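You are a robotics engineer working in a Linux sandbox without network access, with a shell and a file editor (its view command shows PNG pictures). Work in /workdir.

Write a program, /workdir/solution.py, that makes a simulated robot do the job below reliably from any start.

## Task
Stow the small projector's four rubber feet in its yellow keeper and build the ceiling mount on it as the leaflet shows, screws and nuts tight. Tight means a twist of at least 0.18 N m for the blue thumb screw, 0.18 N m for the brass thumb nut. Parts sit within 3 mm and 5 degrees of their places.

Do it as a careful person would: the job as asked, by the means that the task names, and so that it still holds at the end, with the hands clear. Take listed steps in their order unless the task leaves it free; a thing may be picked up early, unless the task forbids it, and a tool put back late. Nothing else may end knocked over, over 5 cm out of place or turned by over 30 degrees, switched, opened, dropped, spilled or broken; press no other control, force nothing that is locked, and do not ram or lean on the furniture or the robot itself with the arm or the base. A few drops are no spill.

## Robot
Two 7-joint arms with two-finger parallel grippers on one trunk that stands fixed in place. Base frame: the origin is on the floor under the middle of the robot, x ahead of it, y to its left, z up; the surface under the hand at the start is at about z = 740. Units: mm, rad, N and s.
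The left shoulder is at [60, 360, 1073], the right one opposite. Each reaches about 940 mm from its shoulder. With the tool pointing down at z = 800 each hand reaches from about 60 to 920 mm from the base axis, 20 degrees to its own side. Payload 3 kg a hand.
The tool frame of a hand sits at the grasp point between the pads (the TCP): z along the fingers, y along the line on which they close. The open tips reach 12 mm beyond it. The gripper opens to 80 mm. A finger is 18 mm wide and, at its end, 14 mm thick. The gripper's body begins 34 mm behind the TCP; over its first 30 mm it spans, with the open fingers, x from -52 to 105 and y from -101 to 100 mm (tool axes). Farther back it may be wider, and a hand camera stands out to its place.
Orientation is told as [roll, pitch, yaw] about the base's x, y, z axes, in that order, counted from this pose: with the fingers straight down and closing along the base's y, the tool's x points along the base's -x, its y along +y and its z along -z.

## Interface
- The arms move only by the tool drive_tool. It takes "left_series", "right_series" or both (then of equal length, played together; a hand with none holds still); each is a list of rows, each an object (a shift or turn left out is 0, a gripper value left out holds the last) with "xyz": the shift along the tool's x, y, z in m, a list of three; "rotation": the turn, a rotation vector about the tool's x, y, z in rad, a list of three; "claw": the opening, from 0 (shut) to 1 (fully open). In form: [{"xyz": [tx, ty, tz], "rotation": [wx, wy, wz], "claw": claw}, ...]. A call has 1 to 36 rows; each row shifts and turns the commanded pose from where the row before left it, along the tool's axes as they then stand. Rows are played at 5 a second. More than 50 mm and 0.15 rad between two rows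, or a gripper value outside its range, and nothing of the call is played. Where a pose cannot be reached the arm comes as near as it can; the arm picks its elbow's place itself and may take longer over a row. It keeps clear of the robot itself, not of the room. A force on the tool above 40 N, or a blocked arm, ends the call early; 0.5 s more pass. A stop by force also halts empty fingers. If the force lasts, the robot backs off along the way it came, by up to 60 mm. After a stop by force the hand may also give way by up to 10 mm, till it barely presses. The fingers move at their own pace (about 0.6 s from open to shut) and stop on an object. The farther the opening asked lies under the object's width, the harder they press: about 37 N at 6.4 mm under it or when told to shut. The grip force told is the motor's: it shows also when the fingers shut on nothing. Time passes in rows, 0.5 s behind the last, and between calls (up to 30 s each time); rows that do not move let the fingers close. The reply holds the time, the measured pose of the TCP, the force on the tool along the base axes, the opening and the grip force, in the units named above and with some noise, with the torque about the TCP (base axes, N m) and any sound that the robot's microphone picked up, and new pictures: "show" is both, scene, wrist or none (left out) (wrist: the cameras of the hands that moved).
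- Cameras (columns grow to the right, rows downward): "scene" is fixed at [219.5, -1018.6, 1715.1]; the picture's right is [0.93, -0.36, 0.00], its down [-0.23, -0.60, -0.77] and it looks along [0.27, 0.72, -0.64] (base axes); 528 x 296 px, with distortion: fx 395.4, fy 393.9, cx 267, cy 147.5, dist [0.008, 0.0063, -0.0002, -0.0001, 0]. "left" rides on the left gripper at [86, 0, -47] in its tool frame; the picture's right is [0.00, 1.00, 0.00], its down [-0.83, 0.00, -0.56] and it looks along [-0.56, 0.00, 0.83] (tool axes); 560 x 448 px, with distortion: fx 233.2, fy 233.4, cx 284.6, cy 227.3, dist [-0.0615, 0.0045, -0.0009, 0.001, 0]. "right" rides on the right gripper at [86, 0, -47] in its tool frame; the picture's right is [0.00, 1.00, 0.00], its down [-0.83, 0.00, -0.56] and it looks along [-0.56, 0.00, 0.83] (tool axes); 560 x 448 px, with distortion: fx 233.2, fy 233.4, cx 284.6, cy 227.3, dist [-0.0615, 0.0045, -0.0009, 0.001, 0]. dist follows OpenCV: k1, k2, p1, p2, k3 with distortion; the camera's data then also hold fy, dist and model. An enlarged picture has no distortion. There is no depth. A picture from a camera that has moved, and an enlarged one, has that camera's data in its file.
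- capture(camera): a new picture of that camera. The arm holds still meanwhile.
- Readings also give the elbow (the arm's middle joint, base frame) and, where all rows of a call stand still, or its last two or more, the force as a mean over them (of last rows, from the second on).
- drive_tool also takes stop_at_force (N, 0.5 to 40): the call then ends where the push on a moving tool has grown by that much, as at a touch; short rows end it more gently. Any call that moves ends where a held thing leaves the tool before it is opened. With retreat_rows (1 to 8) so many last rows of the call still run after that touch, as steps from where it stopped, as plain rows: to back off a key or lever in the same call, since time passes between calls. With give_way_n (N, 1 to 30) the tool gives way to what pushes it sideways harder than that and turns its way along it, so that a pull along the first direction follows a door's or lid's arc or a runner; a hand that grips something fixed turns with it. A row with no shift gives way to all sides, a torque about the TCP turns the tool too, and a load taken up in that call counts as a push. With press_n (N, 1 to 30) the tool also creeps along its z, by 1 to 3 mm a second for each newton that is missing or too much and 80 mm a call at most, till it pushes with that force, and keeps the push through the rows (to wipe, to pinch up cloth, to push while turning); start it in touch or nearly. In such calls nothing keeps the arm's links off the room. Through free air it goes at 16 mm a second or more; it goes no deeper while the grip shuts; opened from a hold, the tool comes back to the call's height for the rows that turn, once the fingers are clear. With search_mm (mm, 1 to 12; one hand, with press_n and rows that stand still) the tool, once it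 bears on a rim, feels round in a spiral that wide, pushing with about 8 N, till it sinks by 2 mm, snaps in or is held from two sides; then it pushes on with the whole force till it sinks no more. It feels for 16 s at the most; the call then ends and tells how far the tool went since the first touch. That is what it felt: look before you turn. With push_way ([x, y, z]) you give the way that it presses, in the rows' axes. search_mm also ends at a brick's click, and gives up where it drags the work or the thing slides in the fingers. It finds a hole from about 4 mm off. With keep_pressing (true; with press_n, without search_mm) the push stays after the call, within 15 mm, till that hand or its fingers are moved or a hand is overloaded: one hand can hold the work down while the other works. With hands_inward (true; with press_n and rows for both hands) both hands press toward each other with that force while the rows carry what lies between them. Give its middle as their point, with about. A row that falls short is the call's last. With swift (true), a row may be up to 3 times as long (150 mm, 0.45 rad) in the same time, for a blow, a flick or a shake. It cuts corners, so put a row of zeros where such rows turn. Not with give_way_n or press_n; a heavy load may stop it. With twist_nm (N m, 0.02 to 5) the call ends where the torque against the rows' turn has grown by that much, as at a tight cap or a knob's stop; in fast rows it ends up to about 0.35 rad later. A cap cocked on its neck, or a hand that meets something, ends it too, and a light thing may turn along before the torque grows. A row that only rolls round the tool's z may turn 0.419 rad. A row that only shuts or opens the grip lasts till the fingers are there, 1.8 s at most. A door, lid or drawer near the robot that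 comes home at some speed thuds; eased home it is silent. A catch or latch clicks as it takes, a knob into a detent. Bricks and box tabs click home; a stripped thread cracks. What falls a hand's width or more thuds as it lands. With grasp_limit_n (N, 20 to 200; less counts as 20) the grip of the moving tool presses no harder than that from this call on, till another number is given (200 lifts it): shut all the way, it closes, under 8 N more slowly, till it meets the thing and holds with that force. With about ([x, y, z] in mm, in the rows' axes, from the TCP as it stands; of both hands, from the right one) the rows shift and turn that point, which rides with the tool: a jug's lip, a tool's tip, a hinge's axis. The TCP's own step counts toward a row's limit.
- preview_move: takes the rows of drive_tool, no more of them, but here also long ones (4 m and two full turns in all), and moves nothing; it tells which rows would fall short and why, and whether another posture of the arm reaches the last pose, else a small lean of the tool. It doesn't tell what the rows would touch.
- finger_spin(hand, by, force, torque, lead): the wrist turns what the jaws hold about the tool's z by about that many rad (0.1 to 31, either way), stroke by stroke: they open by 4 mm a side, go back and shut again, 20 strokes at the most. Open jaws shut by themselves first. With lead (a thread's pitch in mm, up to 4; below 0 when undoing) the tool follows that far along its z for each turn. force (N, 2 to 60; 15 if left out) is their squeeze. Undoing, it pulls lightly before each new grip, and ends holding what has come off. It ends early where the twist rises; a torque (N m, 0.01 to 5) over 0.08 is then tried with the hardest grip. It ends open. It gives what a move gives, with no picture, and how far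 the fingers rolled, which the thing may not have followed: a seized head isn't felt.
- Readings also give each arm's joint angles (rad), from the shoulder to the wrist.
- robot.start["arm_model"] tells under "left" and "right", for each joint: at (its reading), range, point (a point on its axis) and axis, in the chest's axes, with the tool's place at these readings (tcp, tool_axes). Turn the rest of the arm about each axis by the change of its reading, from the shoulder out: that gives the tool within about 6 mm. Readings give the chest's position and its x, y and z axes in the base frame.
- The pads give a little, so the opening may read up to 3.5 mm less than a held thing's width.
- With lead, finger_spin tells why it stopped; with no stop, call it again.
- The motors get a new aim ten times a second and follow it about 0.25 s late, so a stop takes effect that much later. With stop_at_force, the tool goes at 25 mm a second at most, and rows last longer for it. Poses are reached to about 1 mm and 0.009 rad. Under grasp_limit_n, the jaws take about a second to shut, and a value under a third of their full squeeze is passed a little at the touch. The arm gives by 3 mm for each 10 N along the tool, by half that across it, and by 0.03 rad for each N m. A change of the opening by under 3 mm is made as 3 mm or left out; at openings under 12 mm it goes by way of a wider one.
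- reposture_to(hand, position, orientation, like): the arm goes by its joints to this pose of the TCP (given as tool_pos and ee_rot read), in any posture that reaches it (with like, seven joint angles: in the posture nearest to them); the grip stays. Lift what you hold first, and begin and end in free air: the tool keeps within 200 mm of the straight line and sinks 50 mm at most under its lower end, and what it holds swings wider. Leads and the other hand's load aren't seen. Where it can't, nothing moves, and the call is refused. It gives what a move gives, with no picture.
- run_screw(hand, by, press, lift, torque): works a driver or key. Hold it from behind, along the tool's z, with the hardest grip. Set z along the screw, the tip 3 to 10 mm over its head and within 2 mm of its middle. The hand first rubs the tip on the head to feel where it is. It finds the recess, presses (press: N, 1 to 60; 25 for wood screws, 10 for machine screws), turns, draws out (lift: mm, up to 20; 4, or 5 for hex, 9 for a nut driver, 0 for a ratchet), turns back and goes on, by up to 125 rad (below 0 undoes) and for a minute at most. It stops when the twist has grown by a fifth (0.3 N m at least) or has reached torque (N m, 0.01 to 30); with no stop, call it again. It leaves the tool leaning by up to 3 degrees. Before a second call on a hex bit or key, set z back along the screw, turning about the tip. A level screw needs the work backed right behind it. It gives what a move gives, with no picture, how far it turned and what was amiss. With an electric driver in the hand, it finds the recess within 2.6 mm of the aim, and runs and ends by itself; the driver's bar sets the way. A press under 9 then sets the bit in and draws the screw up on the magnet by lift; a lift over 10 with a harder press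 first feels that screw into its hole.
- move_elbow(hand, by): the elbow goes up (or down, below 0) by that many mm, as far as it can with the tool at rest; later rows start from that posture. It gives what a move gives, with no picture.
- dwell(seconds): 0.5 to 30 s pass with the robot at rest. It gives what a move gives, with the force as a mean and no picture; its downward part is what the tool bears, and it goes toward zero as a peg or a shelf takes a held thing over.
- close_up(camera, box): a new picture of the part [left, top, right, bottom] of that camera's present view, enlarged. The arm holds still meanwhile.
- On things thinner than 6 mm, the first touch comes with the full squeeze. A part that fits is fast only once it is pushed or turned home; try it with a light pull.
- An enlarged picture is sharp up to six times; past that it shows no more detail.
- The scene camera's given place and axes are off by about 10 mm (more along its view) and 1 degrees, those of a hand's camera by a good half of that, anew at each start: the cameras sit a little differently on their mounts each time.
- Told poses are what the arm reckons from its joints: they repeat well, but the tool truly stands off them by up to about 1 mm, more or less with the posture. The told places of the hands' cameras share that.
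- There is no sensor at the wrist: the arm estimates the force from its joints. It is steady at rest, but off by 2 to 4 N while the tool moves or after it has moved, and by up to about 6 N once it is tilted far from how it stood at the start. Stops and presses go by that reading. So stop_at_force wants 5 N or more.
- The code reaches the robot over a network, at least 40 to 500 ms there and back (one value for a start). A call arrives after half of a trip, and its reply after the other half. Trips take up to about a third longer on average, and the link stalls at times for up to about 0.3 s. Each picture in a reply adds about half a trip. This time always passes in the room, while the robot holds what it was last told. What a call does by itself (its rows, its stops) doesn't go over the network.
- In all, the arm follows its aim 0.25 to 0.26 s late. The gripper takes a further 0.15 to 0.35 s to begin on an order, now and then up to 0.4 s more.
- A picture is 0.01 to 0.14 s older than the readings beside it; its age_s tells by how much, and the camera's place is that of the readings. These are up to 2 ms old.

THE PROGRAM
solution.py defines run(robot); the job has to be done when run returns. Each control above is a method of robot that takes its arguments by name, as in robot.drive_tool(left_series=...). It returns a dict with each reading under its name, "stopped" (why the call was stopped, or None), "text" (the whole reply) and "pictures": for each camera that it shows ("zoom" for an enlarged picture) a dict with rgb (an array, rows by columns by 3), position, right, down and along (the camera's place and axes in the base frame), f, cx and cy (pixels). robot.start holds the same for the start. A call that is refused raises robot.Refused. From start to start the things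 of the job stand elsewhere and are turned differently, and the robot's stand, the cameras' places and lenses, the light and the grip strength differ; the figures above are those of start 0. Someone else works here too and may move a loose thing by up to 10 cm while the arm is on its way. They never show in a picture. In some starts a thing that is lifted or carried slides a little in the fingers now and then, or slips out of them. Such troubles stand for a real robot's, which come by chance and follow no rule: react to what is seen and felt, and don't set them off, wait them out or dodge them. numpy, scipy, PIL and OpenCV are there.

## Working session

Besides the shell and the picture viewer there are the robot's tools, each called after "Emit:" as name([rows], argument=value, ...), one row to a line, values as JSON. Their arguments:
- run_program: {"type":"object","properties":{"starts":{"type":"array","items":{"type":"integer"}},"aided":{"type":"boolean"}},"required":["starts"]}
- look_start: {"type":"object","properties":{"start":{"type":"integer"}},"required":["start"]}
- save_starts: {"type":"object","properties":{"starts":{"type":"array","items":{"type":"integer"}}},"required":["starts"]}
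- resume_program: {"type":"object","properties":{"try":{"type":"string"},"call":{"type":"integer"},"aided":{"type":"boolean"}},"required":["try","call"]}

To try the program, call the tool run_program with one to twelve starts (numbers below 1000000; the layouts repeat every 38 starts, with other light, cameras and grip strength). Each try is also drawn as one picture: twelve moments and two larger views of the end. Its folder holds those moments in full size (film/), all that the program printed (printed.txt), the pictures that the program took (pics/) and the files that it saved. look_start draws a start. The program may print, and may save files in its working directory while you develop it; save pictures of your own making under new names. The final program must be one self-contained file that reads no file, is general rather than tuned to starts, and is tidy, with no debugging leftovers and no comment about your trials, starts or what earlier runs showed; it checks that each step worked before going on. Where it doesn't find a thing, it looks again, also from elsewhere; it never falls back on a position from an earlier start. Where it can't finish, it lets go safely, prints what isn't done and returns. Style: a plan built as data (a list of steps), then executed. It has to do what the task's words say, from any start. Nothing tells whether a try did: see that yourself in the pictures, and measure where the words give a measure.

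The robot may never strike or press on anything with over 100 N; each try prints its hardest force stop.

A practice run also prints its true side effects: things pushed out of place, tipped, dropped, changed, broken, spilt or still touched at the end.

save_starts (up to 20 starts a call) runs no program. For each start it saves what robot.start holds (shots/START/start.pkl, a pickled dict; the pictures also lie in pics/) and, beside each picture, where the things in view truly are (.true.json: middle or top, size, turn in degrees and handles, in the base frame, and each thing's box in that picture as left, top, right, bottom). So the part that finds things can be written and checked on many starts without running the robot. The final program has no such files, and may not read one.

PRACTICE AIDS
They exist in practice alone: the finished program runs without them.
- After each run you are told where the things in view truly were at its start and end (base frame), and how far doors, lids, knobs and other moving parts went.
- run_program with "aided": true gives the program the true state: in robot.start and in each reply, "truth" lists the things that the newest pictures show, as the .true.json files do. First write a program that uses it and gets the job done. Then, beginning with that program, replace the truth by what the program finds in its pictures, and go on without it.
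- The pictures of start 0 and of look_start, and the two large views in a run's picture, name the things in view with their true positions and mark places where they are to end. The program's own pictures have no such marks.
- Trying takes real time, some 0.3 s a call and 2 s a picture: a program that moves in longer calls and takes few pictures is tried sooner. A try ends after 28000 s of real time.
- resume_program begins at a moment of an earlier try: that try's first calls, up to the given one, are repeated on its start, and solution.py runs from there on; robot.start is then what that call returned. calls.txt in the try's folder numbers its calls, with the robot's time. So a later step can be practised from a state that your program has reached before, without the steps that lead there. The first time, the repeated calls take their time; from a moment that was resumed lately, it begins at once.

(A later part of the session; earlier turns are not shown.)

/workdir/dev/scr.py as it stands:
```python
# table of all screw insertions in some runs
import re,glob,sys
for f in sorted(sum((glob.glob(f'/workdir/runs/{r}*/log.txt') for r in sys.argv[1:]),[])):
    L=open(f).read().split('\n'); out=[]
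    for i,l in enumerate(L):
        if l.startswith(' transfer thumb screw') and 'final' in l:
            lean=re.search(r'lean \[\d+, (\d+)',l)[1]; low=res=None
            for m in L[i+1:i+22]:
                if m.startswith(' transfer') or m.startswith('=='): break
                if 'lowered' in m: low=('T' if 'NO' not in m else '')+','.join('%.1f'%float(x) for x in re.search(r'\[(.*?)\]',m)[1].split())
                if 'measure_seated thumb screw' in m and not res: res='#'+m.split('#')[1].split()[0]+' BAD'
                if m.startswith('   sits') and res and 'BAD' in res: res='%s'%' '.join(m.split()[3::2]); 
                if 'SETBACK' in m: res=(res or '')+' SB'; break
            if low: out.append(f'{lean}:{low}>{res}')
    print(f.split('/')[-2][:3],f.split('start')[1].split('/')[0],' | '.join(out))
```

```bash
cd /workdir; cat src/g_search.py
```

```text
# ------------------------------------------------------------------------------------------------ search

REGION = np.array([[200, -600], [1020, 620]])  # the part of the table that is searched


class Volume:
    """How well some views agree on a colour in each cell of a box, leaving out what the known things hide."""

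    CELL = 2.5

    def __init__(self, views, colour, low, high, things):
        self.low = np.array(low, float)
        count = ((np.array(high) - low) / self.CELL).astype(int) + 1
        levels = self.low[2] + self.CELL * np.arange(count[2])
        sums = np.zeros((count[2], count[1], count[0], 2), np.float32)
        for view in views:
            evidence, lens = np.log(0.08 + 0.92 * view.share(colour)), view.small_lens()
            cover = np.zeros_like(evidence) + view.heights(view.hand)
            for thing in things:
                cover = np.maximum(cover, view.heights(thing.solids) * (2 if thing.kind.colour == colour else 1))
            corners = np.c_[rectangle(0.5, 0.5) + 0.5, np.ones(4)] * [*evidence.shape[::-1], 1] @ np.linalg.inv(lens).T
            for level, height in zip(sums, levels):
                ground = view.eye + corners * (height - view.eye[2]) / np.minimum(corners[:, 2:], -1e-5)
                cells = (ground[:, :2] - self.low[:2]) / self.CELL
                (x0, y0), (x1, y1) = np.clip([cells.min(0), cells.max(0) + 1], 0, count[:2]).astype(int)
                if x1 > x0 and y1 > y0 and height < view.eye[2] - 40:
                    origin = np.r_[self.low[:2] + self.CELL * np.array([x0, y0]), height] - view.eye
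                    seen = (cover < height).astype(np.float32)
                    level[y0:y1, x0:x1] += cv2.warpPerspective(
                        cv2.merge([evidence * seen, seen]), lens @ np.c_[self.CELL * X, self.CELL * Y, origin],
                        (x1 - x0, y1 - y0), flags=cv2.INTER_LINEAR | cv2.WARP_INVERSE_MAP)
        sums[:, :, [0, -1]] = sums[:, [0, -1]] = sums[[0, -1]] = (-2, 1)
        # What few views show counts against a match, both inside a shape and around it.
        self.inner, self.outer = (np.exp((sums[..., 0] + doubt) / (sums[..., 1] + 0.5)).T for doubt in (-0.5, -0.25))

    def cells(self, points):
        index = np.clip(((points - self.low) / self.CELL + 0.5).astype(np.int32), 0, np.array(self.inner.shape) - 1)
        return tuple(np.moveaxis(index, -1, 0))

    def points(self, least):
        return self.low + self.CELL * np.argwhere(self.inner > least)

    def score(self, kind, poses, count=None):
        """How much more of the colour there is inside a kind's shape than around it, at each of some poses."""
        turned, places = np.swapaxes(poses[:, :3, :3], 1, 2).astype(np.float32), poses[:, None, :3, 3].astype(np.float32)
        inner, outer = (values[self.cells(points[:count].astype(np.float32) @ turned + places)].mean(1)
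                        for values, points in ((self.inner, kind.inner), (self.outer, kind.outer)))
        return inner - 0.75 * outer

    def climb(self, kind, poses, random, tilt):
        """Jog each pose to a better score nearby."""
        scores, centre = self.score(kind, poses), kind.inner.mean(0)
        spread = np.repeat([3 + kind.radius / 25, tilt], 3) * (1 if kind.grips else np.array([1, 1, 0, 0, 0, 1]))
        for share in (1, 1, 0.7, 0.5, 0.35, 0.25):
            jogs = random.normal(size=(len(poses) * 50, 6)) * spread * share
            tried = np.repeat(poses, 50, 0)
            axes = Rotation.from_rotvec(jogs[:, 3:]).as_matrix() @ tried[:, :3, :3]
            tried = frame(tried[:, :3, 3] + (tried[:, :3, :3] - axes) @ centre + jogs[:, :3], axes)
            found = self.score(kind, tried).reshape(-1, 50)
            better = found.max(1) > scores
            poses[better] = tried[found.argmax(1) + 50 * np.arange(len(poses))][better]
            scores = np.maximum(scores, found.max(1))
        return poses, scores

    def guesses(self, kind, scene, random):
        """Poses, with their scores, that all lie at the place where the colour fits a kind best."""
        seeds, count = self.points(0.45), 40000
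        seeds = seeds[scene.over_table(seeds)]
        if not len(seeds):
            return []
        attitudes, anchors, seeds = (a[random.integers(len(a), size=count)] for a in (kind.attitudes, kind.inner, seeds))
        poses = frame(seeds - (attitudes[:, :3, :3] @ anchors[..., None])[..., 0], attitudes[:, :3, :3])
        if not kind.grips:
            poses[:, 2, 3] = scene.table
        poses = poses[np.argsort(-self.score(kind, poses, 24))[:2000]]
        poses, scores = self.climb(kind, poses[np.argsort(-self.score(kind, poses))[:40]], random, 0.1)
        best, centre = poses[scores.argmax()], kind.inner.mean(0)
        poses = np.vstack([frame(apply(best, centre)) @ kind.attitudes @ frame(-centre), [best]])
        poses, scores = self.climb(kind, poses, random, 0.05)
        restful = (np.abs(poses[:, 2, None, :3] - np.array(kind.rests)[:, 2, :3]).max(-1) < 0.25).any(1)
        kept = []
        for k in np.argsort(-scores - 0.1 * restful):
            if scores[k] > scores.max() - 0.2 and all(twist_between(kind, poses[k], pose) > 0.4 for pose, _ in kept):
                kept.append((poses[k], scores[k]))
        return kept

    def erase(self, solids):
        low, high = solids.bounds()
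        box = tuple(slice(a, b + 1) for a, b in zip(self.cells(low.min(0) - 12), self.cells(high.max(0) + 12)))
        index = np.argwhere(self.inner[box] > 0.3) + [part.start for part in box]
        self.inner[tuple(index[solids.distance(self.low + self.CELL * index) < 10].T)] = 0.3


def twist_between(kind, a, b):
    """The angle between two poses of a kind, leaving out its symmetries."""
    if kind.round:
        return angle_between(a[:3, 2], b[:3, 2])
    return apart(a, closest(b @ kind.turns, a))[1]


def measure(kind, poses, views, blockers, random):
    """The best fit of a kind's edges, begun from each of some rough poses at one place."""
    points = apply(poses[0], kind.balls[:, :3])
    worth = [(view.inside(view.project(points)) & ((blockers + view.hand).hits(view.eye, points) > 0.97)).mean()
             * view.scale(points.mean(0)) if view.inside(view.project(points)).any() else 0 for view in views]
    views = [views[k] for k in np.argsort(worth)[::-1][:4 if kind.round else 7] if worth[k] > 0]
    spread = np.array([5, 5, 5, 0.15, 0.15, 0.15] if kind.grips else [8, 8, 0.5, 0.003, 0.003, 0.1])
    reach = 2.5 + kind.radius / 30

    fits = []
    for k in range(len(poses) + 24):
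        pose = poses[k] if k < len(poses) else fits[k % 3 % len(fits)].pose
        if k >= len(poses):
            centre = apply(pose, kind.inner.mean(0))
            pose = frame(centre) @ from_twist(random.normal(size=6) * spread * 1.3) @ frame(-centre) @ pose
        fits = sorted(fits + [fit(kind.shape, pose, views, spread, blockers, 2.5 * reach, reach, 0.4)], key=evidence)[::-1]
        if k >= min(2, len(poses) - 1) and not min(0.015 * k, 0.4) < fits[0].support < 0.7:
            break
    sides = [np.eye(4)] + [frame(kind.inner.mean(0)) @ turn(X, np.pi) @ frame(-kind.inner.mean(0))] * kind.round
    if kind is FOOT:  # both its ends look alike
        sides = [max(sides, key=lambda side: (fits[0].pose @ side)[2, 2])]
    return max((fit(kind.shape, fits[0].pose @ side, views, spread, blockers, 0.0, 1.8, 0.4) for side in sides), key=evidence)


def by_colour(kind, count, views, scene, region, random):
    """Yields rough poses of a kind for each of so many places that have its colour, the likeliest first."""
    top = 125 + 1.2 * kind.radius if any(thing.seat for thing in scene.things) else 130 if kind in (LEAFLET, POST) else 55
    low, high = (np.r_[corner, scene.table + height] for corner, height in zip(region, (-3, top)))
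    volume = Volume(views, kind.colour, low, high, scene.things)
    for _ in range(count):
        guesses = volume.guesses(kind, scene, random)
        if not guesses or guesses[0][1] < 0.1:
            return
        volume.erase(kind.shape.solids.moved(guesses[0][0]))
        yield [pose for pose, _ in guesses[:30]]


def by_outline(kind, count, views, scene):
    """The same for places on the projector's deck, where a dark thing shows by its edges alone."""
    solids, sky = PROJECTOR.shape.solids, 2e4 * Z
    spots = np.mgrid[-124:125:2.0, -99:100:2.0, 0:1].reshape(3, -1).T
    spots[:, 2] = sky[2] * (1 - np.concatenate([solids.hits(sky, part, 0.0) for part in np.array_split(spots, 12)]))
    spots = np.vstack([spots[spots[:, 2] > DECK - 1], [(x, y, RING_FLOOR + out) for x, y in RINGS for out in (0, 3)]])
    spots = apply(scene.projector.pose, spots)
    spots = spots[scene.solids(scene.projector).distance(spots + 8 * Z) > 7]
    attitudes = [kind.rests[0]] + [spun @ kind.rests[1] for spun in SPINS[:12]]
    sums, counts = np.zeros((len(attitudes), len(spots))), np.full(len(spots), 1.0)
    for view in views:
        seen = np.flatnonzero(view.inside(view.project(spots + 8 * Z), 15))
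        seen = seen[view.hand.hits(view.eye, spots[seen]) > 1]
        if len(seen):
            middle, coloured = spots[seen].mean(0), view.share_at(kind.colour, spots[seen] + 4 * Z)
            counts[seen] += 1
            for scores, attitude in zip(sums, attitudes):
                points, tangents = view.edges(kind.shape, frame(middle) @ attitude, Solids(), 30)
                points = apply(attitude, points)
                normals = view.normals(points + middle, tangents @ attitude[:3, :3].T)[1]
                if len(points):
                    step_up = view.contrast(view.project(points[:, None] + spots[seen]), normals, 2.5)
                    scores[seen] += (step_up / (step_up + 0.12)).mean(0) * (0.3 + 0.7 * coloured)
    sums /= counts
    for _ in range(count):
        near = np.linalg.norm(spots - spots[sums.max(0).argmax()], axis=1) < 12
        yield [frame(spots[near][sums[k, near].argmax()]) @ attitudes[k] for k in np.argsort(-sums[:, near].max(1))[:4]]
        sums[:, near] = 0


def credit(thing, views, scene):
    """How far a find is to be believed, going by what it lies on or in."""
    kind, solids = thing.kind, scene.solids()
    if not kind.grips:
        return 1.0
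    points = apply(thing.pose, kind.balls[:, :3])
    lowest = points[points[:, 2] < points[:, 2].min() + 2].mean(0)
    doubts = [(0.0, any(thing.is_twin(known) for known in scene.all(kind))), (0.7, lowest[2] < scene.table - 3.5),
              (0.7, kind.round and solids.distance(points).min() > 4),
              (0.5, any(big.solids.distance(thing.middle[None])[0] < 1.5 for big in [scene.projector] + scene.all(LEAFLET)))]
    if kind is FOOT:  # shadows, the keeper's rings and the print on the label can pass for one
        inner = apply(thing.pose, kind.inner)
        shares = [view.share_at(kind.colour, inner).mean() for view in views if view.inside(view.project(inner)).all()]
        inner = apply(inverse(scene.projector.pose), inner)
        buried = (PROJECTOR.shape.solids.distance(inner) < -0.5) & (KEEPER.shape.solids.distance(inner) > 0)
        doubts += [(0.5, np.median(shares or [0]) < 0.25), (0.5, solids.distance([lowest - 3 * Z])[0] > 1.5),
                   (0.6, buried.mean() > 0.1), (0.8, LABEL.distance(inner).min() < 0)]
    return np.prod([factor for factor, applies in doubts if applies])


def find(kind, count, views, scene, region, random):
    """Look for so many more things of a kind in a region (two corners); gives each find with its merit, best first."""
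    found = []
    for poses in chain(by_colour(kind, count + 6, views, scene, region, random),
                       by_outline(kind, count + 8, views, scene) if kind is FOOT else []):
        if kind is not FOOT and sum(merit > kind.proof for merit, _ in found) >= count:
            break
        best = measure(kind, poses, views, scene.solids(), random)
        thing = Thing(kind, best.pose)
        merit = best.support * best.count / (best.count + 0.1 * len(kind.shape.edges)) * credit(thing, views, scene)
        twins = [entry for entry in found if thing.is_twin(entry[1])]
        if all(merit > other for other, _ in twins):
            found = [entry for entry in found if entry not in twins] + [(merit, thing)]
    return sorted(found, key=lambda entry: -entry[0])


def find_projector(views, scene, random):
    """The projector's rough pose, going by its yellow keeper and its dark deck."""
    low, high = (np.r_[corner, scene.table + height] for corner, height in zip(REGION, (65, 100)))
    guesses = Volume(views, KEEPER.colour, low, high, []).guesses(KEEPER, scene, random)
    if not guesses or guesses[0][1] < 0.2:
        raise Setback('the projector is not to be found')
    both = guesses[0][0] @ frame(KEEPER.middle) @ HALVES @ frame(-KEEPER.middle)
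    return both[Volume(views, PROJECTOR.colour, low, high, []).score(PROJECTOR, both).argmax()]


def map_table(views, scene):
    """Note where the table shows bare, and its outline; gives low boxes over the places where it is covered."""
    low, high = (np.r_[corner, scene.table + side * Volume.CELL] for corner, side in zip(REGION, (-0.5, 1.6)))
    share = Volume(views, 'wood', low, high, []).inner[..., 1]
    bare, covered = (cv2.morphologyEx(cv2.medianBlur(mask.astype(np.uint8), 5), cv2.MORPH_OPEN, np.ones((size, size)))
                     for mask, size in ((share > 0.45, 5), (share < 0.2, 9)))
    _, labels, sizes, _ = cv2.connectedComponentsWithStats(bare)
    wood = np.argwhere(labels == 1 + sizes[1:, cv2.CC_STAT_AREA].argmax())
    scene.outline = low[:2] + Volume.CELL * cv2.convexHull(wood)[:, 0]
    radii = Volume.CELL * cv2.distanceTransform(bare, cv2.DIST_L2, 5)[::6, ::6]
    scene.free = np.c_[low[:2] + Volume.CELL * 6 * np.argwhere(radii > 20), radii[radii > 20]]
    boxes = Volume.CELL * cv2.connectedComponentsWithStats(covered)[2][1:, [1, 0, 3, 2]]
    return [block(low + [x, y, 0], low + [x + length, y + width, 35]) for x, y, length, width in boxes]
```

```bash
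cd /workdir; grep -H 'passed its limit' runs/03[5-9]*/log.txt runs/04*/log.txt | sed 's/runs.//; s/.log.txt: *//; s/drive_tool STOP: stopped in//; s/: the force on the tool passed its limit//; s/(the readings.*one\]//' ; grep -h pushed runs/042*/log.txt | cut -c1-110; python dev/scr.py 035 036 037 038 039 040 041 | tail -130 | cut -c1-150 | head -5; sed -n 1,60p dev/x6.py
```

```text
035_start3[148  row 8 (left hand) at 61 N  [1.1 1.6 0.9]
038_start17[348  row 3 (left hand) at 40 N  [1.9 0.6 2.1]
039_start20[346  row 15 (left hand) at 67 N  [ 1.1 -2.1  3.5]
039_start22[145  row 15 (left hand) at 40 N  [ 3.  -0.6  1. ]
040_start32[397  row 1 (left hand) at 40 N  [-0.3 -1.6  0.1]
041_start30[213  row 15 (left hand) at 40 N  [0.  0.3 0.3]
041_start33[285  row 8 (left hand) at 40 N  [-1.4  0.   1.6]
042_start33[290  row 15 (left hand) at 47 N  [-0.5 -0.4  3. ]
   pushed left dz 0.82 xy [ 0.73 -0.25] z 851.0 [-6.3  1.9 21. ] [ 0.37  0.5   0.12  1.98 -0.09  0.67 -0.33]
   pushed left dz 0.43 xy [ 0.39 -0.45] z 850.9 [-3.9  2.3 21.5] [ 0.44  0.54  0.1   1.92 -0.09  0.7  -0.28]
   pushed right dz -0.40 xy [ 0.7 -0.1] z 850.6 [-3.8 -3.1 14.8] [ 0.52  0.6   0.09  1.81 -0.08  0.75 -0.05]
   pushed right dz 0.23 xy [-0.09 -0.61] z 850.8 [-5.5 -3.1 15.9] [ 0.37  0.61  0.26  1.82 -0.22  0.74 -1.62]
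   pushed right dz -0.59 xy [-0.01  0.18] z 850.5 [-5.5 -4.5 17. ] [ 0.62  0.59 -0.02  1.82  0.02  0.72  1.37]
   pushed right dz -0.01 xy [0.76 0.67] z 850.6 [-3.  -0.2 13.2] [ 0.45  0.55  0.11  1.91 -0.1   0.7  -0.1 ]
   pushed right dz 0.10 xy [0.53 0.69] z 850.6 [-5.3 -4.5 16.9] [ 0.34  0.55  0.23  1.92 -0.19  0.69 -1.67]
   pushed left dz 0.47 xy [ 0.99 -0.09] z 850.6 [-5.1  3.9 19.7] [ 0.43  0.58  0.13  1.85 -0.1   0.74 -0.18]
   pushed left dz 0.60 xy [ 0.9  -0.43] z 850.7 [-6.1  4.1 18.1] [ 0.44  0.66  0.1   1.7  -0.09  0.81 -0.2 ]
   pushed left dz 0.45 xy [0.49 0.07] z 850.6 [-5.   4.2 17.1] [ 0.44  0.74  0.07  1.55 -0.06  0.86 -0.26]
   pushed left dz 0.67 xy [ 1.08 -0.3 ] z 850.8 [-4.5  3.9 17.7] [ 0.42  0.86  0.08  1.34 -0.07  0.98 -0.28]
   pushed left dz 0.16 xy [ 1.   -0.93] z 850.9 [-7.4  4.4 22.8] [ 0.31  0.3   0.1   2.32 -0.11  0.53 -0.37]
   pushed left dz -0.04 xy [ 1.26 -1.06] z 851.0 [-5.8  4.1 19.7] [ 0.36  0.33  0.12  2.27 -0.12  0.56 -0.29]
   pushed left dz -0.39 xy [ 0.6 -0.6] z 850.9 [-6.4  2.5 17.2] [ 0.4   0.37  0.14  2.21 -0.14  0.59 -0.22]
   pushed left dz -0.29 xy [ 0.52 -0.95] z 850.8 [-5.6  5.6 18. ] [ 0.46  0.41  0.13  2.14 -0.13  0.62 -0.17]
   pushed left dz -0.06 xy [ 0.6  -0.96] z 850.6 [-4.1  1.3 17.9] [ 0.45  0.49  0.12  2.   -0.07  0.67 -0.17]
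   pushed right dz 0.03 xy [0.35 0.54] z 850.9 [-4.5 -4.3 16.5] [ 0.49  0.53  0.13  1.94 -0.09  0.68 -0.12]
   pushed right dz -0.02 xy [1.32 0.74] z 850.9 [-5.3  0.4 15.6] [ 0.41  0.49  0.15  2.   -0.13  0.68 -0.13]
   pushed right dz 0.36 xy [0.38 0.13] z 850.6 [-5.1 -2.2 19.2] [ 0.32  0.49  0.25  2.03 -0.2   0.64 -1.66]
   pushed left dz 1.09 xy [-0.43 -1.26] z 851.3 [-0.5 -0.4  3. ] [ 0.47  0.66  0.27  1.73 -0.27  0.78 -1.47]
   pushed left dz 0.50 xy [ 1.2  -0.46] z 850.7 [-5.   4.3 19.4] [ 0.59  0.65  0.13  1.73 -0.12  0.77 -0.01]
035 2 60:0.2,-0.1,-2.4>3.17 0.30 1.8 | 45:0.5,-0.2,-1.9>3.61 0.35 0.4 | 75:0.2,-0.2,-2.6>2.98 0.29 0.3 | 44:0.0,0.0,-2.3>3.70 0.48 1.1
035 3 75:0.2,0.3,-1.1>3.13 0.19 0.1 | 74:0.2,0.9,-2.0>3.12 0.49 0.2 | 45:-0.0,-0.8,-1.5>3.28 0.33 0.4 | 44:0.3,0.7,-2.3>3.56 0.41 0.6
035 6 45:0.6,-0.1,-1.8>3.70 0.30 0.4 | 59:0.4,-0.1,-2.6>3.29 0.37 0.3 | 89:-0.0,-0.6,-2.2>3.31 0.34 1.3 | 44:0.1,-0.7,-1.5>3.38 0.36 0.1
035 7 
036 2 
# screw insertion experiment
_bp=build_plan
def build_plan():
    p=_bp(); return p[:13]+[p[15],p[17],p[18],p[21]]
def HOOK(w,k,plan):
    if k<len(plan)-1: return
    sc=w.scene; seats=[plan[-3].seat,plan[-2].seat]; arm=sc.anchor(seats[0].clamps); R=[]; os.makedirs('x',exist_ok=True); rnd=np.random.default_rng(int(sc.projector.pose[0,3]*100))
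    rel=Worker.release; SN={}
    def release(self,hand):
        t=hand.load
        if t is None: return rel(self,hand)
        p=t.seat_goal; SN['a']=slim(hand.look(p,26)); hand.load=None; hand.jaws(max(hand.grip.opening,hand.gap+6)); SN['b']=slim(hand.look(p,26)); self.back_off(hand); SN['c']=slim(hand.look(p,26))
    Worker.release=release
    T0=w.hands[0].readings['t']; n=0; bad=0
    while w.hands[0].readings['t']<T0+1500 and bad<4:
        n+=1; seat=seats[(n//2)%2]; t=sc.anchor(seat); V=('B',0.) if n%2 else ('C',2.6); SN.clear()
        if t is None: break
        seat.slide=V[1]; seat.slack=2.0; site=sc.site(seat); t.seat_goal=site.pose[:3,3]
        G=[g for g in SCREW.grips if 40<abs(np.degrees(np.arctan2(g.tool[0,2],-g.tool[2,2])))<80 and g.width<30 and g.cost<2.9]
        poses=frame(site.pose[:3,3])@SPINS; c=w.planner.chances(G,shift(z=4)@poses,sc.solids(t)); c=c+rnd.uniform(0,1.0,c.shape); m=None
        for i in np.argsort(c,axis=None)[:40]:
            h,v,g=np.unravel_index(i,c.shape); m=Transfer(t,w.hands[h],G[g],shift(z=3.2)@poses[v],site._replace(pose=poses[v]),True)
            if np.isfinite(c[h,v,g]) and w.planner.flaw(m,False) is None: break
        res='ok'
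        try:
            t.seat=None; w.perform(m,seat)
        except Setback as e:
            res=str(e); bad+=1
        sp=sc.anchor(seat.marks[0][0]); off=t.middle-apply(sc.site(seat).pose,t.kind.middle); tilt=np.degrees(np.arccos(t.pose[2,2])); o=-1
        if res=='ok':
            with suppress(Setback): o=w.offset_under(m.hand,arm,t)
        R.append(dict(n=n,V=V[0],res=res,tilt=tilt,out=off[2],arm=o,**SN)); pickle.dump(R[-1],open('x/%d.pkl'%n,'wb'))
        print('X',n,V[0],lean(m.site.pose@m.grip.tool),res,'tilt %.1f out %.1f arm %.1f'%(tilt,off[2],o))
        try:
            if res!='ok':
                Worker.release=rel; lost=w.dropped(); w.refind(lost or t) if not w.held else 0; w.tries.clear(); globals().update(HOOK=None); w.execute(plan[:-1]); Worker.release=release
            elif o>1.8:
                for s in seats: w.centre_arm(*w.planner.across_leg(sc.anchor(s)),sc.anchor(s))
        except Setback as e:
            print('X stop',e)
            if res!='ok': break
    print('X',' '.join(r['V']+('!' if r['res']!='ok' else '')+('t' if r['tilt']>4 else '')+('o' if r['out']>4.2 else '')+('a' if r['arm']>1.8 else '') for r in R),loud=True)
    raise Enough()
```

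```bash
cd /workdir; sed -n '/^# ---.*kinds/,$p' src/b_models.py | head -5; sed -n 1,140p src/b_models.py
```

```text
# ------------------------------------------------------------------------------------------------ models

SOCKETS = [(100, 72), (100, -72), (-100, -72), (-100, 72)]
RINGS = [(x, -82.4) for x in (-54, -18, 18, 54)]
DECK, PLATEAU, RING_FLOOR, SOCKET_FLOOR = 80.0, 88.0, 82.0, 89.0
ARM_TOP, DISC_TOP, STUD_X = 108.0, 111.0, 56.0
CHEEK, PIN_HEIGHT = 18.6, 27.0
SPINS = turn(Z, np.arange(24) * np.pi / 12)
HALVES, FIXED = SPINS[::12], SPINS[:1]


def keeper_shape():
    shape = Shape(1.5).box((-69, -95.4, RING_FLOOR - 0.5), (69, -69.4, RING_FLOOR), foot=False)
    for x, y in RINGS:
        shape.lathe([(11.77, 0), (11.77, 5.8), (9.68, 5.8), (9.68, 5)], shift(x, y, RING_FLOOR), solid=False)
        shape.add(cylinder(11.77, 0, 5.8, shift(x, y, RING_FLOOR)))
    return shape


def projector_shape():
    shape = keeper_shape().add(block((-130, -105, 0), (130, 105, DECK - 3), 14),
                               block((-126, -101, DECK - 3), (126, 101, DECK), 14),
                               block((-77.5, -56, DECK), (77.5, 56, PLATEAU), 10),
                               cylinder(35, 105, 127, shift(72, 0, 42) @ turn(X, np.pi / 2)))
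    for x, y in SOCKETS:
        shape.lathe([(13.4, DECK), (12.75, 93.8, 0.6), (9.8, 93.8), (9.8, 93)], shift(x, y), solid=False)
        shape.add(cylinder(12.75, DECK, SOCKET_FLOOR, shift(x, y)))
        for k in range(8):
            shape.add(block((9.3, -4.5, SOCKET_FLOOR), (12.3, 4.5, 94), 0, shift(x, y) @ turn(Z, k * np.pi / 4)))
        for radius in (4.8, 2.65):
            shape.wall(circle(x, y, radius), SOCKET_FLOOR, 89.3, hole=True, foot=False)
    return shape


def foot_shape():
    return Shape(1.0).lathe([(0, 0), (8.2, 0, 1.5), (8.2, 16.8, 2.0), (0, 16.8)])


def spacer_shape():
    return Shape(1.0).lathe([(2.75, 1), (2.75, 0), (8.28, 0, 1.2), (8.28, 16.1), (5.4, 16.1), (4.65, 18.6),
                             (2.75, 18.6), (2.75, 17.6)])


def screw_shape():
    return Shape(1.0).lathe([(0, -22.3), (1.7, -22.3), (2.25, -21.4), (2.25, 0), (8.4, 0), (8.4, 2.1), (4.9, 2.1), (4.9, 7),
                             (12.7, 7, 0.9), (12.7, 19, 0.9), (0, 19)])


def nut_shape():
    return Shape(1.0).lathe([(3, 1), (3, 0), (7.2, 0), (7.2, 5.4), (13.05, 5.4), (12.55, 15.9), (3, 15.9), (3, 15)])


def pin_shape():
    return Shape(1.0).lathe([(0, -46), (1.7, -46), (3.55, -42), (3.55, 0), (9, 0), (9, 3), (7.45, 7), (7.45, 22),
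                             (9, 26), (9, 29), (8, 30), (0, 30)])


def arm_shape():
    hole, width = np.array([44.0, 72.0]), 11.5
    a, quarter = np.arctan2(hole[1], hole[0]), np.pi / 2
    shape = Shape(1.5).wall(np.vstack([arc(hole[0], -hole[1], width, -a - quarter, quarter - a), [[width / np.sin(a), 0]],
                                       arc(*hole, width, a - quarter, a + quarter),
                                       arc(0, 0, width, a + quarter, 3 * quarter - a)]), -3, 0)
    for side in (-1, 1):
        end = hole * [1, side]
        shape.wall(circle(*end, 6), -3, 0, hole=True).wall(slot([0.24 * end, 0.75 * end], 2.6), -3, 0, hole=True)
        shape.add(block((-width, -width, -3), (np.hypot(*hole) + width, width, 0), width, turn(Z, side * a)))
    return shape.lathe([(2.95, 0), (2.95, 14.7), (2.35, 15.5), (0, 15.5)]).add(block((-5, -7, -20), (5, 7, -3)))


def disc_shape():
    shape = Shape(2.0).lathe([(0, -3), (75, -3), (75, 0), (0, 0)])
    for half in (np.eye(4), turn(Z, np.pi)):
        cheek = half @ turn(X, np.pi / 2)
        shape.wall(circle(STUD_X, 0, 4.3), -3, 0, half, hole=True)
        shape.wall(np.vstack([[[-18.5, 0], [18.5, 0]], arc(0, 27, 18.5, 0, np.pi)]), 15.7, CHEEK, cheek)
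        shape.wall(circle(0, PIN_HEIGHT, 4.5), 15.7, CHEEK, cheek, hole=True)
        shape.add(block((-18.5, 0, 15.7), (18.5, 27, CHEEK), 0, cheek), cylinder(18.5, 15.7, CHEEK, cheek @ shift(y=27)))
        shape.box((15.7, -15.7, 0), (18.5, 15.7, 12), at=half)
        radii = np.linspace(36.3, 63, 9)
        for middle in (52, 78, 104, 130):
            a = rad(middle - 0.72 * (radii - 49.5))
            shape.wall(slot(np.c_[radii * np.cos(a), radii * np.sin(a)], 2.95), -3, 0, half, hole=True)
    return shape


def post_shape():
    shape = Shape(2.0).box((-45, -25, 77), (45, 25, 88), 7).box((-14.8, -14.8, 0), (14.8, 14.8, 77))
    for x in (-32, 32):
        shape.wall(slot([(x, -9), (x, 9)], 3.5), 77, 88, hole=True)
    return shape.wall(circle(0, 0, 4.6), -14.8, 14.8, shift(z=PIN_HEIGHT) @ turn(X, np.pi / 2), hole=True)


def screw_tray_shape():
    shape = Shape(3.0).box((-76.2, -95.1, 0), (76.2, 95.1, 7))
    for y in (-69, -23, 23, 69):
        shape.lathe([(7.3, 7), (7.3, 32.2), (3.4, 32.2), (3.4, 31)], shift(48.4, y)).add(cylinder(2.5, 7, 12, shift(1, y)))
    return shape.add(cylinder(2.5, 7, 12, shift(-49, 23)), cylinder(2.5, 7, 12, shift(-49, 69)),
                     block((-34, -63, 7), (-11, -42, 26)))


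def arm_tray_shape():
    shape = Shape(3.0).box((-94.8, -71.8, 0), (94.8, 71.8, 6.2))
    for x, y in rectangle(72, 57.7):
        shape.lathe([(8.8, 6.2), (8.8, 24), (5.2, 24), (5.2, 26.6), (0, 26.6)], shift(x, y))
    return shape


def stand_shape():
    shape = Shape(2.0).box((-35, -35, 0), (35, 35, 6.3)).wall(rectangle(18.4, 18.4), 6.3, 17.4, foot=False)
    return shape.wall(rectangle(16, 16), 6.3, 17.4, hole=True, foot=False).add(
        *(block((16, -18.4, 6.3), (18.4, 18.4, 17.4), 0, side) for side in SPINS[::6]))


def leaflet_shape():
    board = turn(Y, rad(27))
    return Shape(6.0).wall(rectangle(150, 212) + [150, 0], -1, 0, board @ turn(Y, -np.pi / 2), foot=False).add(
        block((0, -212, 0), (6, 212, 300), 0, board))


def balls(low, high, radius):
    """Spheres (x, y, z, radius) that line a box from inside."""
    steps = [np.linspace(a + radius, b - radius, int(np.ceil((b - a - 2 * radius) / (1.5 * radius))) + 1)
             for a, b in zip(low, high)]
    index = np.indices([len(s) for s in steps]).reshape(3, -1).T
    index = index[((index == 0) | (index == index.max(0))).any(1)]
    return np.c_[np.array([s[k] for s, k in zip(steps, index.T)]).T, np.full(len(index), radius)]


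FINGER_BOXES = [((-8.8, 0, -6), (8.8, 14, 12.2), 3.5), ((-10, 3, -22), (10, 21, -6), 6), ((-11, 5, -36), (11, 27, -20), 7)]
FINGER = np.vstack([balls(*box) for box in FINGER_BOXES])
PALM = np.vstack([balls((-26, -102, -58), (26, 102, -34), 12), balls((-32, -102, -102), (32, 102, -50), 22),
                  balls((-54, -18, -82), (-26, 18, -44), 12), balls((68, -24, -70), (107, 24, -29), 12),
                  [[38, 0, -76, 18], [58, 0, -66, 18], [0, 0, -120, 48], [0, 0, -160, 50], [0, 0, -215, 55]]])


def finger_balls(gap):
    return np.vstack([(FINGER + [0, gap / 2, 0, 0]) * [1, side, 1, 1] for side in (1, -1)])
```

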